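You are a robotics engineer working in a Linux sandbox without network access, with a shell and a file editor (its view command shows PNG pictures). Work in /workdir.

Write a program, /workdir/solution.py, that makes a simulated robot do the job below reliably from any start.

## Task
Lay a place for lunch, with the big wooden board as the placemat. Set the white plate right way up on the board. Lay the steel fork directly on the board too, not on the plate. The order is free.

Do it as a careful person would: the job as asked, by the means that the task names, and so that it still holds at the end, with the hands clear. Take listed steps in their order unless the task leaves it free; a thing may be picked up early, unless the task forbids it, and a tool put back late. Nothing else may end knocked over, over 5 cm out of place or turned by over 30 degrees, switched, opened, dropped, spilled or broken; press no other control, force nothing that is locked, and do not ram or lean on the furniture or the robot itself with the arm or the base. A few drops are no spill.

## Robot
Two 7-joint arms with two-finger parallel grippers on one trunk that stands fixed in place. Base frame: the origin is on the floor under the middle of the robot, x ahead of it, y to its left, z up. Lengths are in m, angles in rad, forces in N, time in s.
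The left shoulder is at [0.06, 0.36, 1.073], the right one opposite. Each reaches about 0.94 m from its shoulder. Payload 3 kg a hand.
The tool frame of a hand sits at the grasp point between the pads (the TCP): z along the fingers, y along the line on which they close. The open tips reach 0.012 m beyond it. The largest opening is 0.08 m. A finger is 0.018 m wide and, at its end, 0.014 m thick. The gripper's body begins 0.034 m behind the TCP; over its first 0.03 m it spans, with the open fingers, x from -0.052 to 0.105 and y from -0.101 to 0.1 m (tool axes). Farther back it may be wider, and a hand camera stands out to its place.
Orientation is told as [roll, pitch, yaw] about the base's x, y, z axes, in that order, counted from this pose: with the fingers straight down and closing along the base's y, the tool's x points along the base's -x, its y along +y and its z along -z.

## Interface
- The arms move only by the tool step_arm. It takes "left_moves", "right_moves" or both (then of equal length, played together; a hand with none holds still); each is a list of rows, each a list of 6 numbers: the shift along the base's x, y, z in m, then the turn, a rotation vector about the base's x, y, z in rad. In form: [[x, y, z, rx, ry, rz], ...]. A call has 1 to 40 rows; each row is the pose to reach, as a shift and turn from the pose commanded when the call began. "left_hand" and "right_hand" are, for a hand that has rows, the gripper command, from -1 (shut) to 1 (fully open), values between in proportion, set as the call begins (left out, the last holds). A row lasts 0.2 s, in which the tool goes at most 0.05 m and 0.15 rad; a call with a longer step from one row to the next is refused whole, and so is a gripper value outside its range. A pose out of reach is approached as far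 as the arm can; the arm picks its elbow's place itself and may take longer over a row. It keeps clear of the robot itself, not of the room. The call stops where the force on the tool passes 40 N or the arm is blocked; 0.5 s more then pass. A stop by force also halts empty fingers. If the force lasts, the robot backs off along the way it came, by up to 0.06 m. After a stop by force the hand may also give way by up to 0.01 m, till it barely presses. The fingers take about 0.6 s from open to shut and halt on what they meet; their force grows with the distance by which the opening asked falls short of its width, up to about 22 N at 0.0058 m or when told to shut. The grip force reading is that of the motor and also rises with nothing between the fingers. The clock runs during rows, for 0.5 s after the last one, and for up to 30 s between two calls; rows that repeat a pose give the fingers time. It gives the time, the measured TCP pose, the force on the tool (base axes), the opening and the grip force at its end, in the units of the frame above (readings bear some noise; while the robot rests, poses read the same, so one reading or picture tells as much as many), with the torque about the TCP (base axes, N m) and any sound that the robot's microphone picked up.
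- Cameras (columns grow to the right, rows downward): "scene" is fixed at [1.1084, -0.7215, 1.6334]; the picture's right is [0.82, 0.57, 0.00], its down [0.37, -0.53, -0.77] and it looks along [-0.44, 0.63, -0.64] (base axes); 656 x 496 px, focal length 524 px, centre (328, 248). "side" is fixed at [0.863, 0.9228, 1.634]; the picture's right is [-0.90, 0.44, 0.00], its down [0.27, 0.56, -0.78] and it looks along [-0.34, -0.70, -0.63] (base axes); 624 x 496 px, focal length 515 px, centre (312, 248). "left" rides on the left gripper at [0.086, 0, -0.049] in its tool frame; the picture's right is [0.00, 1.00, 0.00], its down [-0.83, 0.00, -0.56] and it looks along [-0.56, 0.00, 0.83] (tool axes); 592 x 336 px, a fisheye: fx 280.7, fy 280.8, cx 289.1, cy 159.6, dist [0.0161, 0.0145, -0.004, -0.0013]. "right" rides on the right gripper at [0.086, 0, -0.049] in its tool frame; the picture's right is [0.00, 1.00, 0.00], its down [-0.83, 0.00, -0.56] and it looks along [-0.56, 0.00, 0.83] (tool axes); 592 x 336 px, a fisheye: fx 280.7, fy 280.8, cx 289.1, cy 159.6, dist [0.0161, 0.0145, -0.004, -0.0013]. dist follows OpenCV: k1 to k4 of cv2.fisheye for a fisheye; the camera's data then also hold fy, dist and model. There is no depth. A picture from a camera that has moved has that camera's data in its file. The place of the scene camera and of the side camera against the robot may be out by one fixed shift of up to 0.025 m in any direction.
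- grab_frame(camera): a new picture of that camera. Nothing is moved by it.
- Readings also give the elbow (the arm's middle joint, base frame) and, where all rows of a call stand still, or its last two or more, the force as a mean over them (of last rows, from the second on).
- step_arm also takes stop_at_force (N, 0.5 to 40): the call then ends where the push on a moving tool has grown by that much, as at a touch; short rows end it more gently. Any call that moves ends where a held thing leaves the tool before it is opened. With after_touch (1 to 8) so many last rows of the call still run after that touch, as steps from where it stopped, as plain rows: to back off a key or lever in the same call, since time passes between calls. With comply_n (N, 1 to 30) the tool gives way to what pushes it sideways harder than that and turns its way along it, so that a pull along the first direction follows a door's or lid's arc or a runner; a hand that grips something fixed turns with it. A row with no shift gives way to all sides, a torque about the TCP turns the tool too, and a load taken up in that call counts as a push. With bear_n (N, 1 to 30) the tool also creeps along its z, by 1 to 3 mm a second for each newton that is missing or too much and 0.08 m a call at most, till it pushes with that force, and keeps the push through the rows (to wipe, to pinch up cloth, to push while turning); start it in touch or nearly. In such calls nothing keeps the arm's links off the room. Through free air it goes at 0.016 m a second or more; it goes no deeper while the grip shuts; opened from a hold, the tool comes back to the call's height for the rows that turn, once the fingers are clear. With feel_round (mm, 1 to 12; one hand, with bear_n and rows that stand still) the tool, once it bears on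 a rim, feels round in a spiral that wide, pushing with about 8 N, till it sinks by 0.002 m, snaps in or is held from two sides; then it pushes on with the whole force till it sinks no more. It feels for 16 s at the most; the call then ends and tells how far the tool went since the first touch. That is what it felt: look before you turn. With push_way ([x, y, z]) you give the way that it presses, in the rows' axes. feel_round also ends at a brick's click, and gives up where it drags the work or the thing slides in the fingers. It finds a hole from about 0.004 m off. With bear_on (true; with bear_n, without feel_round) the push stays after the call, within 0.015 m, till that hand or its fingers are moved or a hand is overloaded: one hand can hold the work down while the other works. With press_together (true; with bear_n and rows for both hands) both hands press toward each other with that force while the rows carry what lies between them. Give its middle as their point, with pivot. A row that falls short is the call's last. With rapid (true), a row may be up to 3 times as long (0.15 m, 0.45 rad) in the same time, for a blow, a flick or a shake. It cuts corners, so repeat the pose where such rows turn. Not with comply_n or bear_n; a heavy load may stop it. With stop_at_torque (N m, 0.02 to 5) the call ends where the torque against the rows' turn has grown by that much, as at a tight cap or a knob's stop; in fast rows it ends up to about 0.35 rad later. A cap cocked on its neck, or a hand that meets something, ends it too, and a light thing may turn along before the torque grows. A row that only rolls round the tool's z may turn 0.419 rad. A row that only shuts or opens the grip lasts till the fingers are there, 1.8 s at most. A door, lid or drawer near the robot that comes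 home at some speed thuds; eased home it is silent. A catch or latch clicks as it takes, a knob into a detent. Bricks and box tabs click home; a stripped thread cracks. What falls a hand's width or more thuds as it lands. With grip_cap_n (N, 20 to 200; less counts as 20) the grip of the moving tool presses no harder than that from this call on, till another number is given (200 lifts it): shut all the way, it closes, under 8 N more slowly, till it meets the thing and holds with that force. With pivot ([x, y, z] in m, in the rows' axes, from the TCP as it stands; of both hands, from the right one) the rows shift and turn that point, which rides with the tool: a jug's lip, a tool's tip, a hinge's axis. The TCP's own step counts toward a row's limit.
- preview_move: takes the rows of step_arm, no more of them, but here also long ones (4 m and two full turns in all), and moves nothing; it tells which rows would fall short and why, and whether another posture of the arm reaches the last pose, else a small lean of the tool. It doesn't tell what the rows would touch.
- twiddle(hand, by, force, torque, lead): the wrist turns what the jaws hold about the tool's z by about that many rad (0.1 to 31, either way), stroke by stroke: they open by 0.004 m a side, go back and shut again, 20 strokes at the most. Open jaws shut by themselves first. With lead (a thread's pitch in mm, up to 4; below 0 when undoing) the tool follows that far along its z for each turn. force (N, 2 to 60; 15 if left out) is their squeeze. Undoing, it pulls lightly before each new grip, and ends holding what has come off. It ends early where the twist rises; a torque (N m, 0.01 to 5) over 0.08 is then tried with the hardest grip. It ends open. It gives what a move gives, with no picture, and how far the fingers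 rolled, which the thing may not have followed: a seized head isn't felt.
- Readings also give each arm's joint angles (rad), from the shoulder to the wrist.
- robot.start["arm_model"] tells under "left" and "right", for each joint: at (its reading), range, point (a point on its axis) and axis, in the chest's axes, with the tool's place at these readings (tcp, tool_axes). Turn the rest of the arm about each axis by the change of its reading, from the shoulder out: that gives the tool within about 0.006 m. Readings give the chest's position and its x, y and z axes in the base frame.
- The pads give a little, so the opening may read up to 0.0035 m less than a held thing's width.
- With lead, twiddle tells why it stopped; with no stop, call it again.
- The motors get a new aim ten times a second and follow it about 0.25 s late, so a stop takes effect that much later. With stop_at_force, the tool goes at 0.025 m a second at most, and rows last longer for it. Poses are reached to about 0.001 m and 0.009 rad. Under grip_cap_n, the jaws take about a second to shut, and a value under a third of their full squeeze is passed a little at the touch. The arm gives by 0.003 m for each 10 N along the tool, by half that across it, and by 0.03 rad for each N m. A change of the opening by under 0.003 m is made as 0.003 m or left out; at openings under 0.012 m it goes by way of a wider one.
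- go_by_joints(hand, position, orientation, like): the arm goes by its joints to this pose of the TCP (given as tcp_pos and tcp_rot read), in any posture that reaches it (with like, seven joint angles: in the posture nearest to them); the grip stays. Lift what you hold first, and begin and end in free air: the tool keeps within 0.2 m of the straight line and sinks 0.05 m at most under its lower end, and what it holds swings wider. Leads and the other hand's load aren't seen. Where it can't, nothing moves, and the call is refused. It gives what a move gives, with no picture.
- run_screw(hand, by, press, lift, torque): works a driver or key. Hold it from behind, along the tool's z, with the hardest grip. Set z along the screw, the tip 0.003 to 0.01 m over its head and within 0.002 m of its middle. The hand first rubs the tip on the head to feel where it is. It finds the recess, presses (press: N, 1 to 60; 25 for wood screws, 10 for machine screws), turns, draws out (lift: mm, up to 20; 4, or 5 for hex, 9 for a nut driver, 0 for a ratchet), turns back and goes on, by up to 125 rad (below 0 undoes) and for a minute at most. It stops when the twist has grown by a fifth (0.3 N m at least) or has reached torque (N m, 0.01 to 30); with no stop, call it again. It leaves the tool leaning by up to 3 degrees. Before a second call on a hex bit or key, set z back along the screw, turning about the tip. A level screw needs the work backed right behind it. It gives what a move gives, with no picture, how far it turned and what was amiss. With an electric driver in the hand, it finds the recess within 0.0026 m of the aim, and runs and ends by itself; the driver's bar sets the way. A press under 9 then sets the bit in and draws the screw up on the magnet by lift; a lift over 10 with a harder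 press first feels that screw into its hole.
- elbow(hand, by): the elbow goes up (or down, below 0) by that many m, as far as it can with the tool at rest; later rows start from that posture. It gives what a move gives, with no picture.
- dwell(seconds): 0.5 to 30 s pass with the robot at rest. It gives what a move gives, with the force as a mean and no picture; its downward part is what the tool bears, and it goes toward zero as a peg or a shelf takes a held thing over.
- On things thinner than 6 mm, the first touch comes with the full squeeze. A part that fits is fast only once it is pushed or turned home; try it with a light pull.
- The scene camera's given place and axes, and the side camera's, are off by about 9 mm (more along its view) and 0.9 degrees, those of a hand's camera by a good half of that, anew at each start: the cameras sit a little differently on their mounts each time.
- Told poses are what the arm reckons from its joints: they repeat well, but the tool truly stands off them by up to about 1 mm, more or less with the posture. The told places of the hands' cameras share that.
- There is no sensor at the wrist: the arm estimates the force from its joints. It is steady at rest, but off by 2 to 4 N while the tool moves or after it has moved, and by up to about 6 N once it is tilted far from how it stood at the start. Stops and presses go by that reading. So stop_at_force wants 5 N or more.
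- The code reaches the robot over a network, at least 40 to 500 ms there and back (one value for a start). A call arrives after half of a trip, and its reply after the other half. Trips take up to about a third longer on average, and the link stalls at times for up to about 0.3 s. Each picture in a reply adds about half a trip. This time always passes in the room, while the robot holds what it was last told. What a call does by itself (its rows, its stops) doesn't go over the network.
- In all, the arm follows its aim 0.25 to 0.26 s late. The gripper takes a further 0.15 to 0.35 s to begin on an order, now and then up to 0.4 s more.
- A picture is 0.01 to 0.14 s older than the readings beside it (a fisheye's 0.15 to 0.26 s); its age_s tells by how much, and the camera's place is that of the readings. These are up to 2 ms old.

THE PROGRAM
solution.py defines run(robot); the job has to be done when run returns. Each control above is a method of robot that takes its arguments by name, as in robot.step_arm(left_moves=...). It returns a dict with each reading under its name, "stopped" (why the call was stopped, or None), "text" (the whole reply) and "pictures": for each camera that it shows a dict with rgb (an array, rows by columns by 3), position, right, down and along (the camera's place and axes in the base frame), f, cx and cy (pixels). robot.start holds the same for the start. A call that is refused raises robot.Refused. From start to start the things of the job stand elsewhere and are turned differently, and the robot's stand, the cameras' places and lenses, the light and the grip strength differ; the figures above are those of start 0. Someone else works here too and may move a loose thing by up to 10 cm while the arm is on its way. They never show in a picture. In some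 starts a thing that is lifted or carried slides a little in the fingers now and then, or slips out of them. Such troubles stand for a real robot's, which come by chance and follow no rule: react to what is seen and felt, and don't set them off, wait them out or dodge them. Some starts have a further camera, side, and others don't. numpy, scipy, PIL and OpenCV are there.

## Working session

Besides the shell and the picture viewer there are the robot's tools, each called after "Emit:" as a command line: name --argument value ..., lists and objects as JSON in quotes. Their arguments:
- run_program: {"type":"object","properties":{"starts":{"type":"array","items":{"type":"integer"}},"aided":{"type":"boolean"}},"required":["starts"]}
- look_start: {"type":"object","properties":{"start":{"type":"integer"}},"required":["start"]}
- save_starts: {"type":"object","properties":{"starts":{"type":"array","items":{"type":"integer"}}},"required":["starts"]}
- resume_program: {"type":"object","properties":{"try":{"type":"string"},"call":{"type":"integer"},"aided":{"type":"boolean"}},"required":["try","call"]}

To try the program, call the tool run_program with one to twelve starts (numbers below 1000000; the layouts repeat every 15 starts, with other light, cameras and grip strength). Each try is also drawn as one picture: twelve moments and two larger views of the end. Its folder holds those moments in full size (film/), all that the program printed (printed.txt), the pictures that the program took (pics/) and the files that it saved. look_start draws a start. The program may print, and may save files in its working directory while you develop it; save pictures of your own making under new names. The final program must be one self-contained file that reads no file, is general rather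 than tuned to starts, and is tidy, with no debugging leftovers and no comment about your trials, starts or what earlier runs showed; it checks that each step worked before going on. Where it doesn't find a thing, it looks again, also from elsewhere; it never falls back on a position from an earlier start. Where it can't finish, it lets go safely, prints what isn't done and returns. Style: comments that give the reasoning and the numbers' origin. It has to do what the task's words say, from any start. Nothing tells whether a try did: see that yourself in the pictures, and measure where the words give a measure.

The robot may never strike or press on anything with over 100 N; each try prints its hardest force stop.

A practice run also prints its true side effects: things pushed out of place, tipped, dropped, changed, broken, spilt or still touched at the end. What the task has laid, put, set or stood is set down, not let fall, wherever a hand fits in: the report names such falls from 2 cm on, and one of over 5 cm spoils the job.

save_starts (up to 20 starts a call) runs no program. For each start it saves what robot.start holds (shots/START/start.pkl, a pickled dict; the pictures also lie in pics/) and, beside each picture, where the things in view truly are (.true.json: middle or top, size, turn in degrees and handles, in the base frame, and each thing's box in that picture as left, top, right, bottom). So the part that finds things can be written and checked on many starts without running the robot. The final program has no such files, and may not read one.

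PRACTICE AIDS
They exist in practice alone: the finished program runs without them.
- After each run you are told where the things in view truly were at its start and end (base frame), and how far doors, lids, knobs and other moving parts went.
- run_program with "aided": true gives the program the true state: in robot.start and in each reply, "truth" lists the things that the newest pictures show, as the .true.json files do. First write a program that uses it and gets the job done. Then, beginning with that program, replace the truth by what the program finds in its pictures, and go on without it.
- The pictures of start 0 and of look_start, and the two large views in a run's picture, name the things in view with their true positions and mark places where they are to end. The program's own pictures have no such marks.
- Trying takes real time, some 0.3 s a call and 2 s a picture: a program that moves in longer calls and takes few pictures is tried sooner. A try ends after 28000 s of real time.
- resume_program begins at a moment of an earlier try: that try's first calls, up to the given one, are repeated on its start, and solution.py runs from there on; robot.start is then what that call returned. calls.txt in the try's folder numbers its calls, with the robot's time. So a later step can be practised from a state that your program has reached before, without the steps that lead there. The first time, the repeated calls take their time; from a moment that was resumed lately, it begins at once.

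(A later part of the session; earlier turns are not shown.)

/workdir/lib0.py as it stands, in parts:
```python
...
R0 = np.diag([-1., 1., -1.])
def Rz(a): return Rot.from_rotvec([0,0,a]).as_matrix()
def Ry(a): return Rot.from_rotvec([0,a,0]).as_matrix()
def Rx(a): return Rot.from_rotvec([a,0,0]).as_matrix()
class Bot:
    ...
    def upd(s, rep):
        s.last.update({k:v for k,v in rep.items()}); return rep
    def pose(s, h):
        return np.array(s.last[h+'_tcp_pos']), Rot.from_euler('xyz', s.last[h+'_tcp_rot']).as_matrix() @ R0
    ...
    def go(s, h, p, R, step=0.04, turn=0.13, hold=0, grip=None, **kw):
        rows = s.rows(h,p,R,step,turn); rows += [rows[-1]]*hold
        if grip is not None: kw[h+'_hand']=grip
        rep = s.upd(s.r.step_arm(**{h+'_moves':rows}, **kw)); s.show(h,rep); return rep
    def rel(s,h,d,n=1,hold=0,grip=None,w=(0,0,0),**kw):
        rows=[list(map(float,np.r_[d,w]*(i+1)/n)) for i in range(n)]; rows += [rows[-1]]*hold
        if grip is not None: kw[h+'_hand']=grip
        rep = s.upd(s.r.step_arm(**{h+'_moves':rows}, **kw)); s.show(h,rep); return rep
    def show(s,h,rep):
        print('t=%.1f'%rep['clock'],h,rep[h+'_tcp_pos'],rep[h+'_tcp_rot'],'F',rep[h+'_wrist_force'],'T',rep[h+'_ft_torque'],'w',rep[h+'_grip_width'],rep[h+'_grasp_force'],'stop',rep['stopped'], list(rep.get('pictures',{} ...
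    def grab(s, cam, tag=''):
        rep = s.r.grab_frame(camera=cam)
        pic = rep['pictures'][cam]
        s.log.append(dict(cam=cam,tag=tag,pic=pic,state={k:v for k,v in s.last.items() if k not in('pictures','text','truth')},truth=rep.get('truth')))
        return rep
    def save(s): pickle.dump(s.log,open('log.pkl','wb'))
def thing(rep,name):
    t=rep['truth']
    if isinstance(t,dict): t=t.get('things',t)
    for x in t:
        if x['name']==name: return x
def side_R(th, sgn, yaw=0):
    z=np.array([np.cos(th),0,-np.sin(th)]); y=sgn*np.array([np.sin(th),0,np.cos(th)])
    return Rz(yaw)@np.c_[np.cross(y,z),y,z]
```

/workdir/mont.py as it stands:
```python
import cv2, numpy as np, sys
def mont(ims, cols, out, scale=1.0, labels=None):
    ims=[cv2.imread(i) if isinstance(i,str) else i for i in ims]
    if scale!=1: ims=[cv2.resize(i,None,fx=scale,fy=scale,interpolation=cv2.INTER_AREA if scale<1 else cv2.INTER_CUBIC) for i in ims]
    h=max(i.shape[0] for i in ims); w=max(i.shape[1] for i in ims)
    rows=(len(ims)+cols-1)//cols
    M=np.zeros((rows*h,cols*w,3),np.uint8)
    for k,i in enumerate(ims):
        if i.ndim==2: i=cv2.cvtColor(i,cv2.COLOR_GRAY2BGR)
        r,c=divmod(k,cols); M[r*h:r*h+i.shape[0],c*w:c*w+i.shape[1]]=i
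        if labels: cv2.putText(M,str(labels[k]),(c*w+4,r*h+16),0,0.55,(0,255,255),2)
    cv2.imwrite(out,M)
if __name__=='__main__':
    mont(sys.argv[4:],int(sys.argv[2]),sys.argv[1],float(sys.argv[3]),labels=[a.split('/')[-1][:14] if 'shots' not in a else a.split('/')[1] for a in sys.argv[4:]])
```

View /workdir/tmp/a.png

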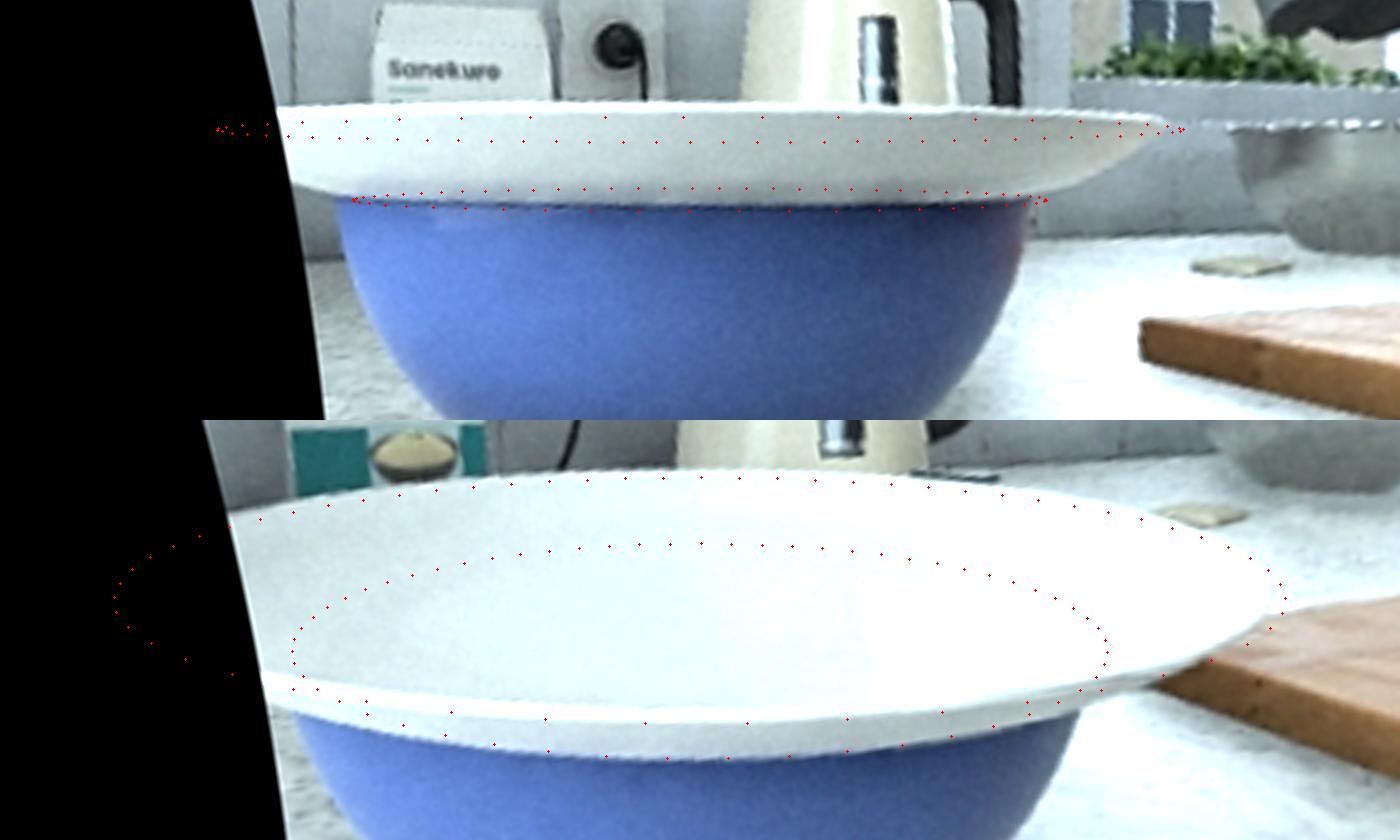

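```bash
cd /workdir; cat > kin.py <<'E'
import numpy as np, pickle
from lib0 import *
from scipy.optimize import least_squares
S=pickle.load(open('shots/2/start.pkl','rb'))
def fk(h,q,S=S):
    m=S['arm_model'][h]; R=np.eye(3); t=np.zeros(3); pts=[]
    for i in range(7):
        p=np.array(m['point'][i]); a=np.array(m['axis'][i]); a=a/np.linalg.norm(a)
        pts.append(R@p+t+S['chest position'])
        Ri=Rot.from_rotvec(a*(q[i]-m['at'][i])).as_matrix()
        t=t+R@(p-Ri@p); R=R@Ri
    return R@np.array(m['tcp'])+t+S['chest position'], R@np.array(m['tool_axes']).T, pts
def ik(h,p,R,q0,w=0.003):
    m=S['arm_model'][h]; lo,hi=np.array(m['range']).T
    def res(q):
        a,b,_=fk(h,q)
        u=(q-(lo+hi)/2)/((hi-lo)/2)
        return np.r_[a-p,0.3*Rot.from_matrix(b@R.T).as_rotvec(),w*u**3]
    r=least_squares(res,np.clip(q0,lo+1e-3,hi-1e-3),bounds=(lo,hi))
    return r.x,np.linalg.norm(r.fun[:6]),np.min(np.r_[r.x-lo,hi-r.x])
if __name__=='__main__':
    np.set_printoptions(precision=2)
    print(fk('left',[0.709, -0.234, -0.726, 2.386, -2.848, 0.22, 1.145])[0])
    rng=np.random.default_rng(0)
    for name,p in (('grasp',[0.68,0.35,0.987]),('pre',[0.53,0.3,1.05]),('place',[0.6,-0.08,0.95])):
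      for sgn in (1,-1):
        sols=[]
        for k in range(14):
            q0=np.array([0,0,0,2.2,0,0.5,0])+rng.normal(size=7)*[0.6,0.5,0.6,0.2,1.5,0.5,1.2]
            q,e,mg=ik('left',np.array(p),side_R(np.radians(28),sgn),q0)
            if e<2e-3 and not any(np.abs(q-s).max()<0.2 for s in sols):
                sols.append(q); print(name,sgn,q,'margin %.2f'%mg,'elbow',fk('left',q)[2][3],'wrist',fk('left',q)[2][5])
E
python3 kin.py
```

```text
[0.6  0.35 1.07]
grasp 1 [-1.4   0.91  1.41  2.26 -2.55  0.59  0.2 ] margin 0.32 elbow [0.18 0.6  1.26] wrist [0.51 0.44 1.1 ]
grasp 1 [ 1.49  1.2  -1.47  2.29  2.53  0.7  -3.06] margin 0.33 elbow [0.17 0.07 1.18] wrist [0.49 0.26 1.08]
grasp -1 [ 1.44  0.95 -1.41  2.25  2.55  0.57 -0.16] margin 0.31 elbow [0.18 0.11 1.25] wrist [0.5  0.26 1.1 ]
grasp -1 [-1.33  0.71  1.33  2.22 -2.59  0.49 -2.71] margin 0.27 elbow [0.19 0.55 1.3 ] wrist [0.51 0.43 1.12]
pre 1 [ 1.08 -0.67 -1.04  2.7  -2.35  0.53  0.39] margin 0.34 elbow [0.04 0.54 1.35] wrist [0.36 0.38 1.18]
pre -1 [ 2.15  1.04 -1.79  2.69  2.37  0.48  0.11] margin 0.35 elbow [-0.02  0.1   1.25] wrist [0.34 0.21 1.14]
pre -1 [-0.98 -0.97  1.33  2.67  2.4   0.43  0.03] margin 0.36 elbow [-0.01  0.11  1.27] wrist [0.35 0.21 1.14]
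pre -1 [ 0.92 -0.53 -0.88  2.67 -2.41  0.42 -2.57] margin 0.37 elbow [0.04 0.49 1.37] wrist [0.37 0.37 1.19]
place 1 [ 1.18  0.5  -0.46  1.92 -1.68  0.52  0.75] margin 1.10 elbow [0.18 0.17 1.32] wrist [ 0.45 -0.02  1.1 ]
place 1 [ 1.49  0.97 -0.69  1.54  2.1  -0.49 -2.63] margin 0.09 elbow [0.14 0.07 1.2 ] wrist [ 0.4  -0.16  1.01]
place 1 [-2.76 -0.49 -2.7   1.95 -1.89  0.83  0.67] margin 0.10 elbow [0.25 0.25 1.32] wrist [ 0.44 -0.01  1.1 ]
place -1 [ 1.51  0.99 -0.72  1.53  2.15 -0.48  0.47] margin 0.10 elbow [0.13 0.07 1.19] wrist [ 0.4  -0.16  1.01]
place -1 [-1.2  -1.4   1.89  1.94  1.29  0.14  1.81] margin 0.26 elbow [0.02 0.04 1.1 ] wrist [ 0.38 -0.06  0.97]
place -1 [ 1.25  0.52 -0.55  1.92 -1.65  0.49 -2.39] margin 1.06 elbow [0.17 0.17 1.31] wrist [ 0.45 -0.02  1.1 ]
place -1 [-1.6  -1.02  2.35  1.5   2.3  -0.45  0.37] margin 0.13 elbow [0.13 0.06 1.19] wrist [ 0.4  -0.16  1.02]
```

```bash
cd /workdir; cat lib0.py > solution.py; cat >> solution.py <<'E'
def tr(b,rep,name='side plate'):
    t=thing(rep,name) if rep.get('truth') else None
    print('   truth',t)
def run(robot):
    b=Bot(robot)
    P=np.array(thing(robot.start,'side plate')['centre']); f=thing(robot.start,'fork')
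    B=np.array(thing(robot.start,'large chopping board')['centre'])
    # observer
    b.go('right',B+[-0.14,-0.2,0.06],Rx(0.9)@Rz(np.pi/2)@R0,hold=1)
    b.go('left',P+[-0.1,0,0.2],Ry(0.3)@R0,hold=1); b.grab('left')
    th=np.radians(28); yaw=0.2
    R=side_R(th,1,yaw); u=Rz(yaw)@[1,0,0]
    G=P-0.1*u+[0,0,0.008]+0.011*R[:,2]
    b.go('left',G-0.08*R[:,2]+[0,0,0.05],R,hold=1,grip=0.2); b.grab('left'); print(b.last['left_joint angles'])
    b.go('left',G-0.04*R[:,2],R,hold=1); b.grab('left')
    b.go('left',G,R,step=0.015,hold=2); b.grab('left');  print(b.last['left_joint angles'])
    b.rel('left',[0,0,0],grip=-1,hold=5); tr(b,b.grab('left'))
    b.rel('left',[0,0,0.03],n=5,hold=3); tr(b,b.grab('left'))
    b.rel('left',[0,0,0.0],n=1,hold=15); tr(b,b.grab('left'))
    R2=side_R(th,1,0)
    T=np.array([B[0]-0.141+0.012,B[1]+0.03,0.928+0.018])+0.011*R2[:,2]
    b.go('left',[T[0],T[1],G[2]+0.03],R2,step=0.02,hold=2); tr(b,b.grab('left')); print(b.last['left_joint angles'])
    b.go('left',T+[0,0,0.025],R2,step=0.015,hold=3); tr(b,b.grab('left')); b.grab('right')
    b.rel('left',[0,0,-0.03],n=10,stop_at_force=6); tr(b,b.grab('left')); b.grab('right')
    b.rel('left',0.006*R2[:,1],n=3,grip=-0.6,hold=3); tr(b,b.grab('left')); b.grab('right')
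    b.rel('left',[-0.05,0,0.0],n=8,hold=1); tr(b,b.grab('left')); b.grab('right')
    b.save()
E
```

```text
(no output)
```

Emit:
run_program --starts '[2]' --aided true

```text
start 2: the program ran to its end; ended at 46 s after 29 calls; force stops 0; side effects: none; picture: runs/003_start2/film.png
truly, at the start (base frame, m): side plate middle [0.77, 0.35, 0.982], turned -180.0 degrees; large chopping board middle [0.72, -0.085, 0.919], turned -90.0 degrees; fork middle [0.834, -0.53, 0.921], turned -65.0 degrees; cereal bowl middle [0.77, 0.35, 0.944], turned -180.0 degrees
truly, at the end (base frame, m): side plate middle [0.689, -0.054, 0.938], turned 169.0 degrees; large chopping board middle [0.72, -0.085, 0.919], turned -90.0 degrees; fork middle [0.834, -0.53, 0.921], turned -65.0 degrees; shallow drawer middle [0.841, 0.085, 0.775], slid to 0.0 (shut 0.0, open 0.37); dial middle [0.95, -0.45, 0.958], turned to 0.0 degrees (shut 0.0, open 355.0); kitchen timer middle [0.95, -0.45, 0.927], turned -90.0 degrees
truly, parts that move: dial turns from 0 (shut) to 355 (open) degrees: 0 at the start, 0 to 0 on the way, 0 at the end; shallow drawer slides from 0 (shut) to 370 (open) mm: 0 at the start, 0 to 0 on the way, 0 at the end; toaster browning dial turns from 0 (shut) to 250 (open) degrees: 100 at the start, 100 to 100 on the way, 100 at the end
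13] w 0.0481 0.1 stop None []
[0.105, 0.197, -0.07, 2.166, -2.515, 0.349, 1.098]
t=18.4 left [0.683, 0.3318, 0.9873] [1.093, 0.004, -1.37] F [-1.0, -2.9, 5.5] T [-0.06, 0.12, 0.26] w 0.0041 43.8 stop None []
   truth {'name': 'side plate', 'centre': [0.77, 0.35, 0.983], 'size': [0.2, 0.197, 0.02], 'yaw': -180.0, 'tilt': 0, 'foot_top_z': [0.972, 0.993]}
t=21.3 left [0.6818, 0.3322, 1.0153] [1.075, -0.002, -1.37] F [-0.1, -1.7, 0.3] T [-0.46, 0.9, 0.29] w 0.0041 43.7 stop None []
   truth {'name': 'side plate', 'centre': [0.769, 0.35, 1.003], 'size': [0.2, 0.197, 0.02], 'yaw': -180.0, 'tilt': 5, 'foot_top_z': [0.982, 1.024]}
t=25.8 left [0.6818, 0.3321, 1.0153] [1.075, -0.002, -1.37] F [-0.2, -1.8, 0.3] T [-0.46, 0.89, 0.31] w 0.0041 44.0 stop None []
   truth {'name': 'side plate', 'centre': [0.769, 0.35, 1.003], 'size': [0.2, 0.197, 0.02], 'yaw': -180.0, 'tilt': 5, 'foot_top_z': [0.982, 1.024]}
t=31.6 left [0.6008, -0.0546, 1.0143] [1.089, -0.002, -1.576] F [-1.3, -2.0, -0.6] T [-0.32, 0.72, 0.3] w 0.0041 44.3 stop None []
   truth {'name': 'side plate', 'centre': [0.689, -0.055, 1.003], 'size': [0.2, 0.197, 0.02], 'yaw': 169.0, 'tilt': 4, 'foot_top_z': [0.984, 1.022]}
[0.504, 0.305, 0.25, 2.014, -1.78, 0.698, 0.592]
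t=34.3 left [0.6007, -0.0557, 0.9662] [1.081, 0.002, -1.565] F [-1.4, -2.2, -0.5] T [-0.3, 0.9, 0.37] w 0.0041 44.1 stop None []
   truth {'name': 'side plate', 'centre': [0.689, -0.055, 0.954], 'size': [0.2, 0.197, 0.02], 'yaw': 169.0, 'tilt': 5, 'foot_top_z': [0.934, 0.974]}
t=37.9 left [0.6005, -0.0558, 0.9484] [1.105, 0.003, -1.564] F [-1.6, -1.7, 2.4] T [-0.32, 0.27, 0.37] w 0.0041 44.4 stop stopped in row 9 (left hand): the force on the tool changed by as much as was asked; the commanded pose now lies on the row's line, as far along as the tool got []
   truth {'name': 'side plate', 'centre': [0.689, -0.055, 0.94], 'size': [0.2, 0.197, 0.02], 'yaw': 169.0, 'tilt': 2, 'foot_top_z': [0.925, 0.955]}
t=41.0 left [0.6025, -0.0556, 0.9535] [1.077, 0.002, -1.566] F [-3.8, -2.1, 4.3] T [-0.19, 0.58, 0.26] w 0.0159 0.3 stop None []
   truth {'name': 'side plate', 'centre': [0.69, -0.055, 0.94], 'size': [0.2, 0.197, 0.02], 'yaw': 169.0, 'tilt': 2, 'foot_top_z': [0.925, 0.954]}
t=44.7 left [0.5538, -0.056, 0.9535] [1.08, 0.002, -1.564] F [0.1, -2.1, 4.3] T [-0.29, 0.73, 0.32] w 0.0159 0.0 stop None []
   truth {'name': 'side plate', 'centre': [0.689, -0.054, 0.938], 'size': [0.2, 0.197, 0.02], 'yaw': 169.0, 'tilt': 0, 'foot_top_z': [0.928, 0.948]}
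```

```bash
cd /workdir; head -8 runs/003_start2/printed.txt | cut -c1-220; python3 mont.py tmp/a.png 3 1 $(ls runs/003_start2/pics/*.png | grep -v 000_ | sed -n '2,5p;6p;9,16p')
```

```text
t=3.8 right [0.5803, -0.2848, 0.9793] [-0.01, -0.9, 1.581] F [-0.6, 0.6, 1.4] T [-0.2, -0.23, -0.03] w 0.0799 0.1 stop None []
t=6.3 left [0.67, 0.3499, 1.1813] [-0.005, 0.3, 0.0] F [-0.4, -1.2, 0.5] T [0.13, -0.25, -0.01] w 0.0799 0.1 stop None []
t=10.8 left [0.6121, 0.3174, 1.073] [1.089, 0.0, -1.37] F [0.4, -3.0, 4.0] T [-0.13, 0.61, 0.37] w 0.0481 0.0 stop None []
[0.101, -0.145, -0.065, 2.382, -2.244, 0.278, 0.798]
t=12.8 left [0.6466, 0.3257, 1.0032] [1.082, 0.001, -1.37] F [-2.6, -2.9, 1.3] T [-0.2, 0.31, 0.3] w 0.0481 0.1 stop None []
t=15.1 left [0.6818, 0.332, 0.9856] [1.082, 0.0, -1.37] F [-2.7, -2.2, 2.4] T [-0.29, 0.45, 0.13] w 0.0481 0.1 stop None []
[0.105, 0.197, -0.07, 2.166, -2.515, 0.349, 1.098]
t=18.4 left [0.683, 0.3318, 0.9873] [1.093, 0.004, -1.37] F [-1.0, -2.9, 5.5] T [-0.06, 0.12, 0.26] w 0.0041 43.8 stop None []
```

View /workdir/tmp/a.png

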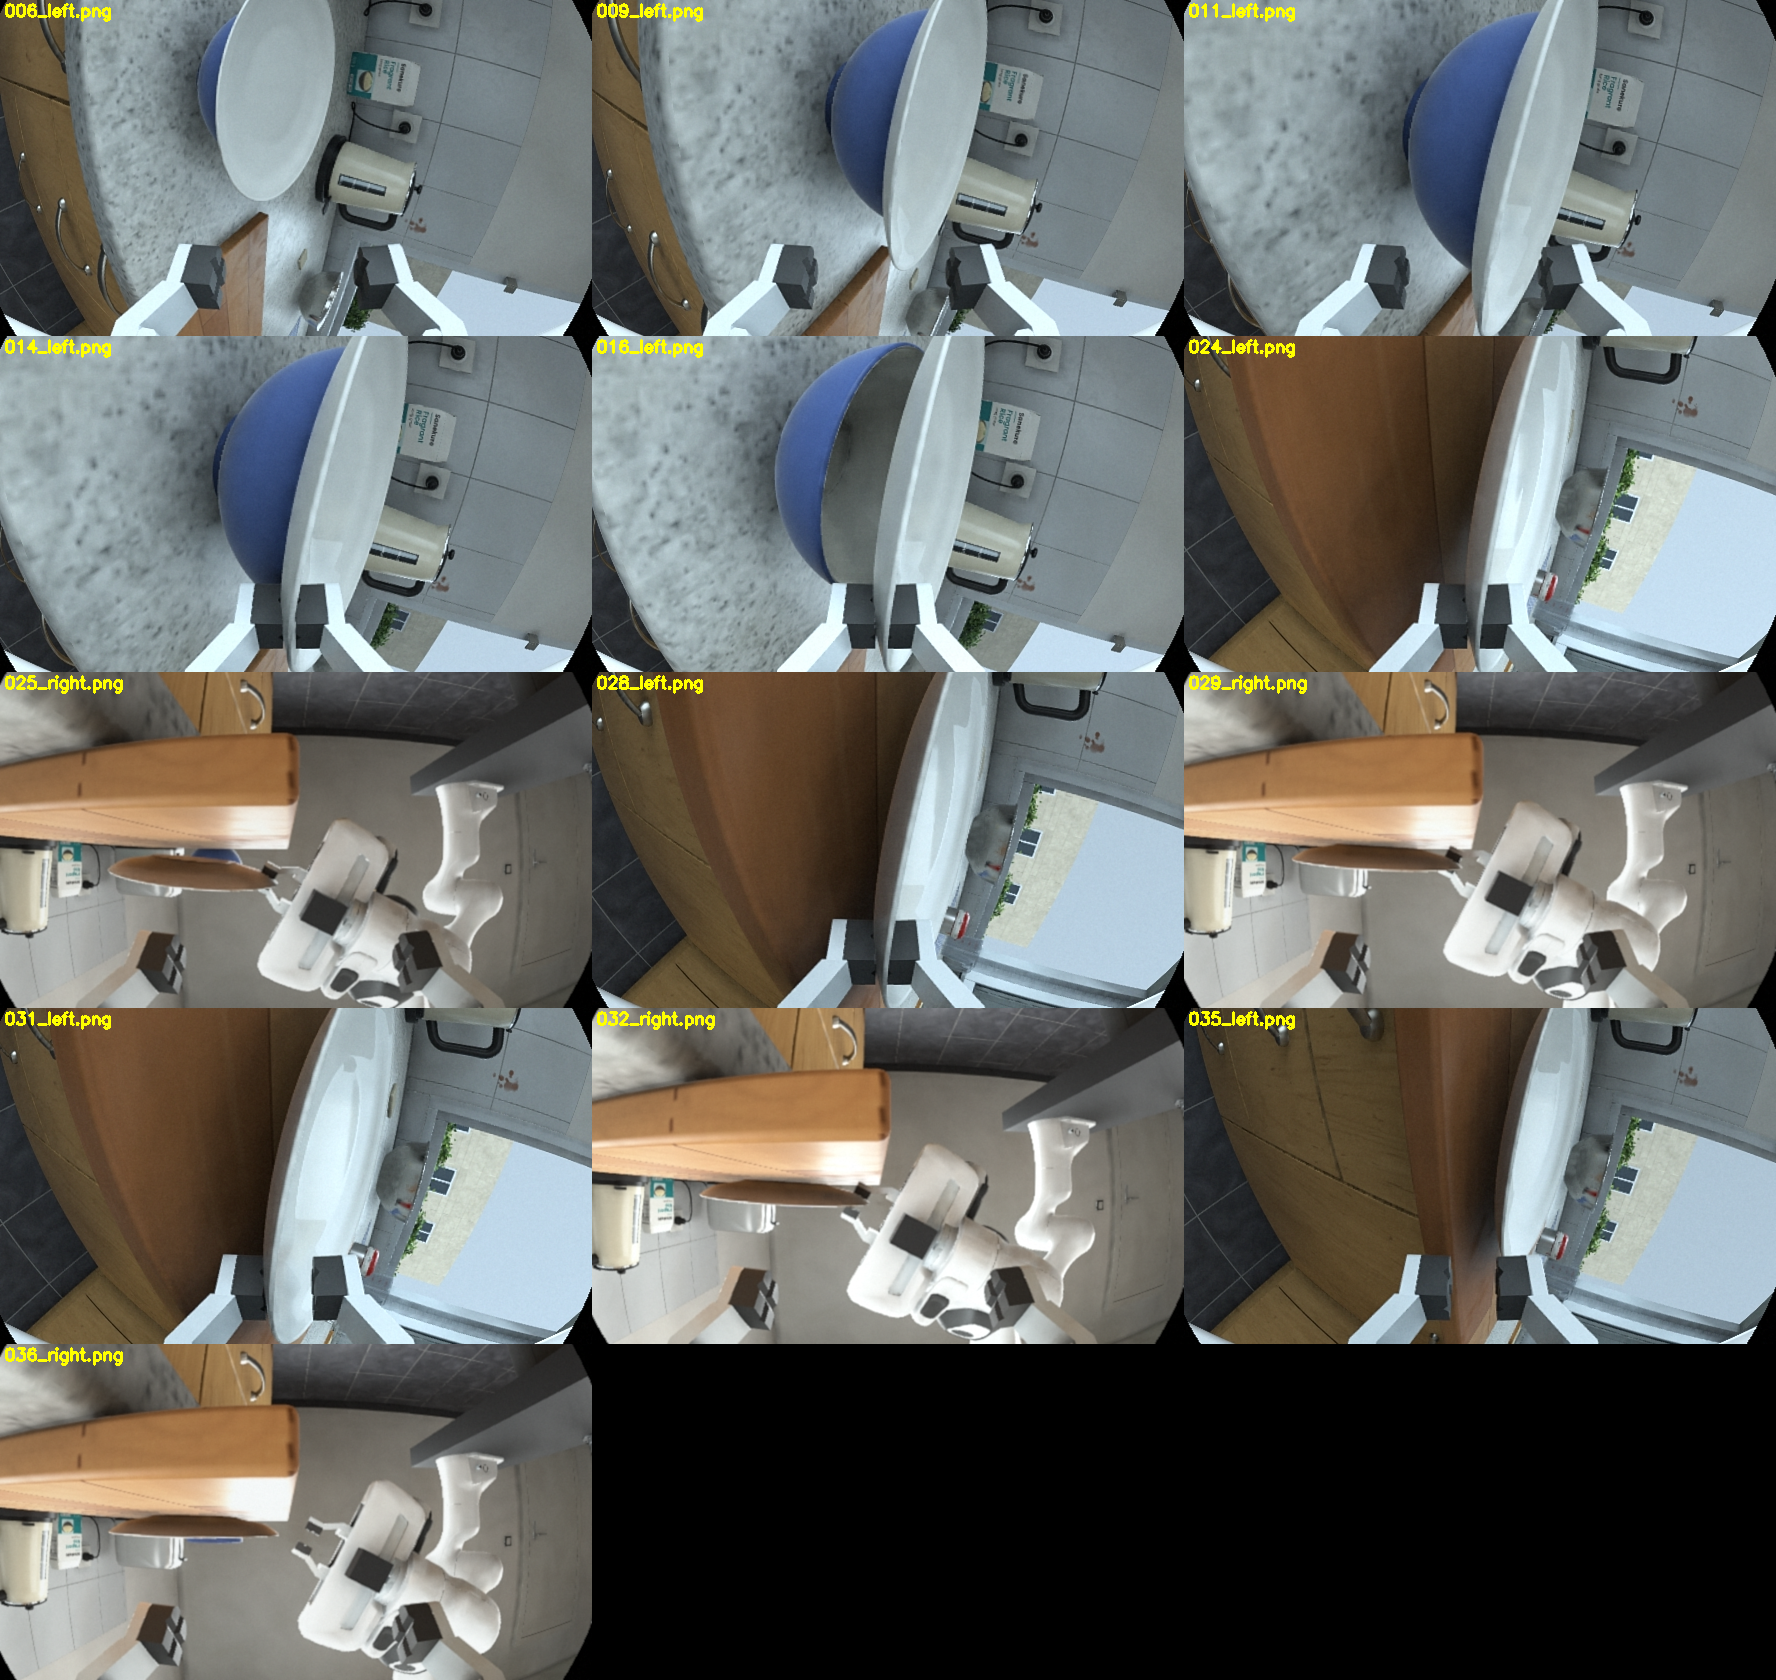

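```bash
cd /workdir; sed -i 's/rep\[.stopped.\], list(rep.get(.pictures.,{})))/(rep["stopped"] or "")[:90], rep.get("sound",""))/' lib0.py; cat lib0.py > solution.py; cat >> solution.py <<'E'
K={}
def see(b,cam,tag):
    rep=b.grab(cam,tag); ch=[]
    for t in rep['truth']:
        o=K.get(t['name']); K[t['name']]=t
        if o and 'yaw' in t and (np.linalg.norm(np.subtract(o['centre'],t['centre']))>0.002 or abs(o['tilt']-t['tilt'])>1): ch.append((t['name'],t['centre'],t['yaw'],t['tilt']))
    print('  see',tag,ch); return ch
def goz(b,h,p,yaw,**kw):
    p0,Ra=b.pose(h); y0=b.yaw
    n=max(1,int(np.ceil(max(np.linalg.norm(p-p0)/0.035,abs(yaw-y0)/0.13))))
    rows=[]
    for i in range(1,n+1): rows.append(list(map(float,np.r_[(p-p0)*i/n,0,0,(yaw-y0)*i/n])))
    rep=b.upd(b.r.step_arm(**{h+'_moves':rows+[rows[-1]]},**kw)); b.show(h,rep); b.yaw=yaw
def run(robot):
    b=Bot(robot)
    try: job(b,robot)
    finally: b.save()
def job(b,robot):
    for t in robot.start['truth']: K[t['name']]=t
    B=np.array(K['large chopping board']['centre']); P=np.array(K['side plate']['centre'])
    home,_=b.pose('right')
    b.go('right',[0.45,-0.42,1.2],R0)
    b.go('left',B+[-0.13,0.08,0.32],Ry(0.25)@R0,hold=1); see(b,'left','board')
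    b.go('left',P+[-0.17,-0.03,0.24],Ry(0.15)@R0,hold=1); see(b,'left','p_over')
    for k in range(3):
        P=np.array(K['side plate']['centre'])
        b.go('left',P+[-0.1,0.03,0.17],Rz(-0.8)@Ry(0.1)@R0,hold=1); see(b,'left','p_top')
        th=np.radians(28); yaw=0.2
        R=side_R(th,1,yaw); u=Rz(yaw)@[1,0,0]
        G=P-0.1*u+[0,0,0.009]+0.011*R[:,2]
        b.go('left',G-0.05*R[:,2]+[0,0,0.11],R,hold=1,grip=0.0); see(b,'left','p_side1'); print(b.last['left_joint angles'])
        b.go('left',G-0.045*R[:,2]+[0,0,0.0],R,hold=1); see(b,'left','p_side2')
        if np.linalg.norm(P-K['side plate']['centre'])<0.003: break
        b.go('left',G-0.05*R[:,2]+[0,0,0.11],R,hold=1,grip=1.0)
    b.go('left',G,R,step=0.015,hold=2); see(b,'left','p_in');  print(b.last['left_joint angles'])
    b.rel('left',[0,0,0],grip=-1,hold=5)
    b.rel('left',[0,0,0.035],n=5,hold=2); see(b,'left','p_lift')
    R2=side_R(th,1,0); B=np.array(K['large chopping board']['centre'])
    T=np.array([B[0]-0.141+0.014,B[1]+0.03,0.928+0.018])+0.011*R2[:,2]
    M=(G+T)/2; M[2]=G[2]+0.035
    if b.last['left_grip_width']>0.002:
        b.go('left',M,R2,step=0.02,hold=1); see(b,'left','p_mid')
    if b.last['left_grip_width']>0.002:
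        b.go('left',[T[0],T[1],G[2]+0.02],R2,step=0.02,hold=1); see(b,'left','p_above')
        B=np.array(K['large chopping board']['centre'])
        T=np.array([B[0]-0.141+0.014,B[1]+0.03,0.928+0.018])+0.011*R2[:,2]
    if b.last['left_grip_width']>0.002:
        b.go('left',T+[0,0,0.03],R2,step=0.015,hold=3); see(b,'left','p_low')
        b.rel('left',[0,0,-0.035],n=10,stop_at_force=6)
        b.rel('left',0.006*R2[:,1],n=3,grip=-0.6,hold=3)
    else: print('LOST PLATE'); see(b,'scene','lost')
    b.rel('left',[-0.06,0,0.0],n=8,hold=1); see(b,'left','p_out')
    b.rel('left',[0,0,0.15],n=4,grip=1)
    b.go('left',B+[-0.13,0.08,0.32],Ry(0.25)@R0,hold=1); see(b,'left','board2')
    b.go('left',[0.45,0.42,1.2],R0)
    b.go('right',[min(B[0]-0.05,0.68),B[1]-0.38,1.2],Ry(0.15)@R0,hold=1); see(b,'right','f_over')
    b.go('right',b.pose('right')[0],R0); b.yaw=0
    for k in range(3):
        f=K['fork']; H=np.array(f['handles'][0]); psi=np.radians(f['yaw']); end=0
        if psi<-1.7: psi+=np.pi; end=np.pi
        goz(b,'right',np.r_[H[:2],1.03],psi,right_hand=0.2); see(b,'right','f_top')
        H=np.array(K['fork']['handles'][0])
        goz(b,'right',np.r_[H[:2],0.96],psi); see(b,'right','f_low')
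        if np.linalg.norm(H-K['fork']['handles'][0])<0.004 and abs(f['yaw']-K['fork']['yaw'])<4: break
        b.rel('right',[0,0,0.07],n=2)
    b.rel('right',[0,0,-0.045],n=12,stop_at_force=6)
    b.rel('right',[0,0,0.0025],n=1)
    b.rel('right',[0,0,0],grip=-1,hold=5); see(b,'right','f_shut')
    b.rel('right',[0,0,0.06],n=5,hold=1); see(b,'right','f_lift')
    B=np.array(K['large chopping board']['centre'])
    T=B+[-0.027,-0.14,0.06]
    if b.last['right_grip_width']>0.002:
        goz(b,'right',T,end); see(b,'right','f_above')
    if b.last['right_grip_width']>0.002:
        b.rel('right',[0,0,-0.025],n=3)
        b.rel('right',[0,0,-0.03],n=8,stop_at_force=6)
        b.rel('right',[0,0,0.002],grip=-0.3,hold=4)
    else: print('LOST FORK')
    b.rel('right',[0,0,0.12],n=5,grip=-0.3,hold=1); see(b,'right','f_done'); see(b,'scene','end')
E
```

```text
(no output)
```

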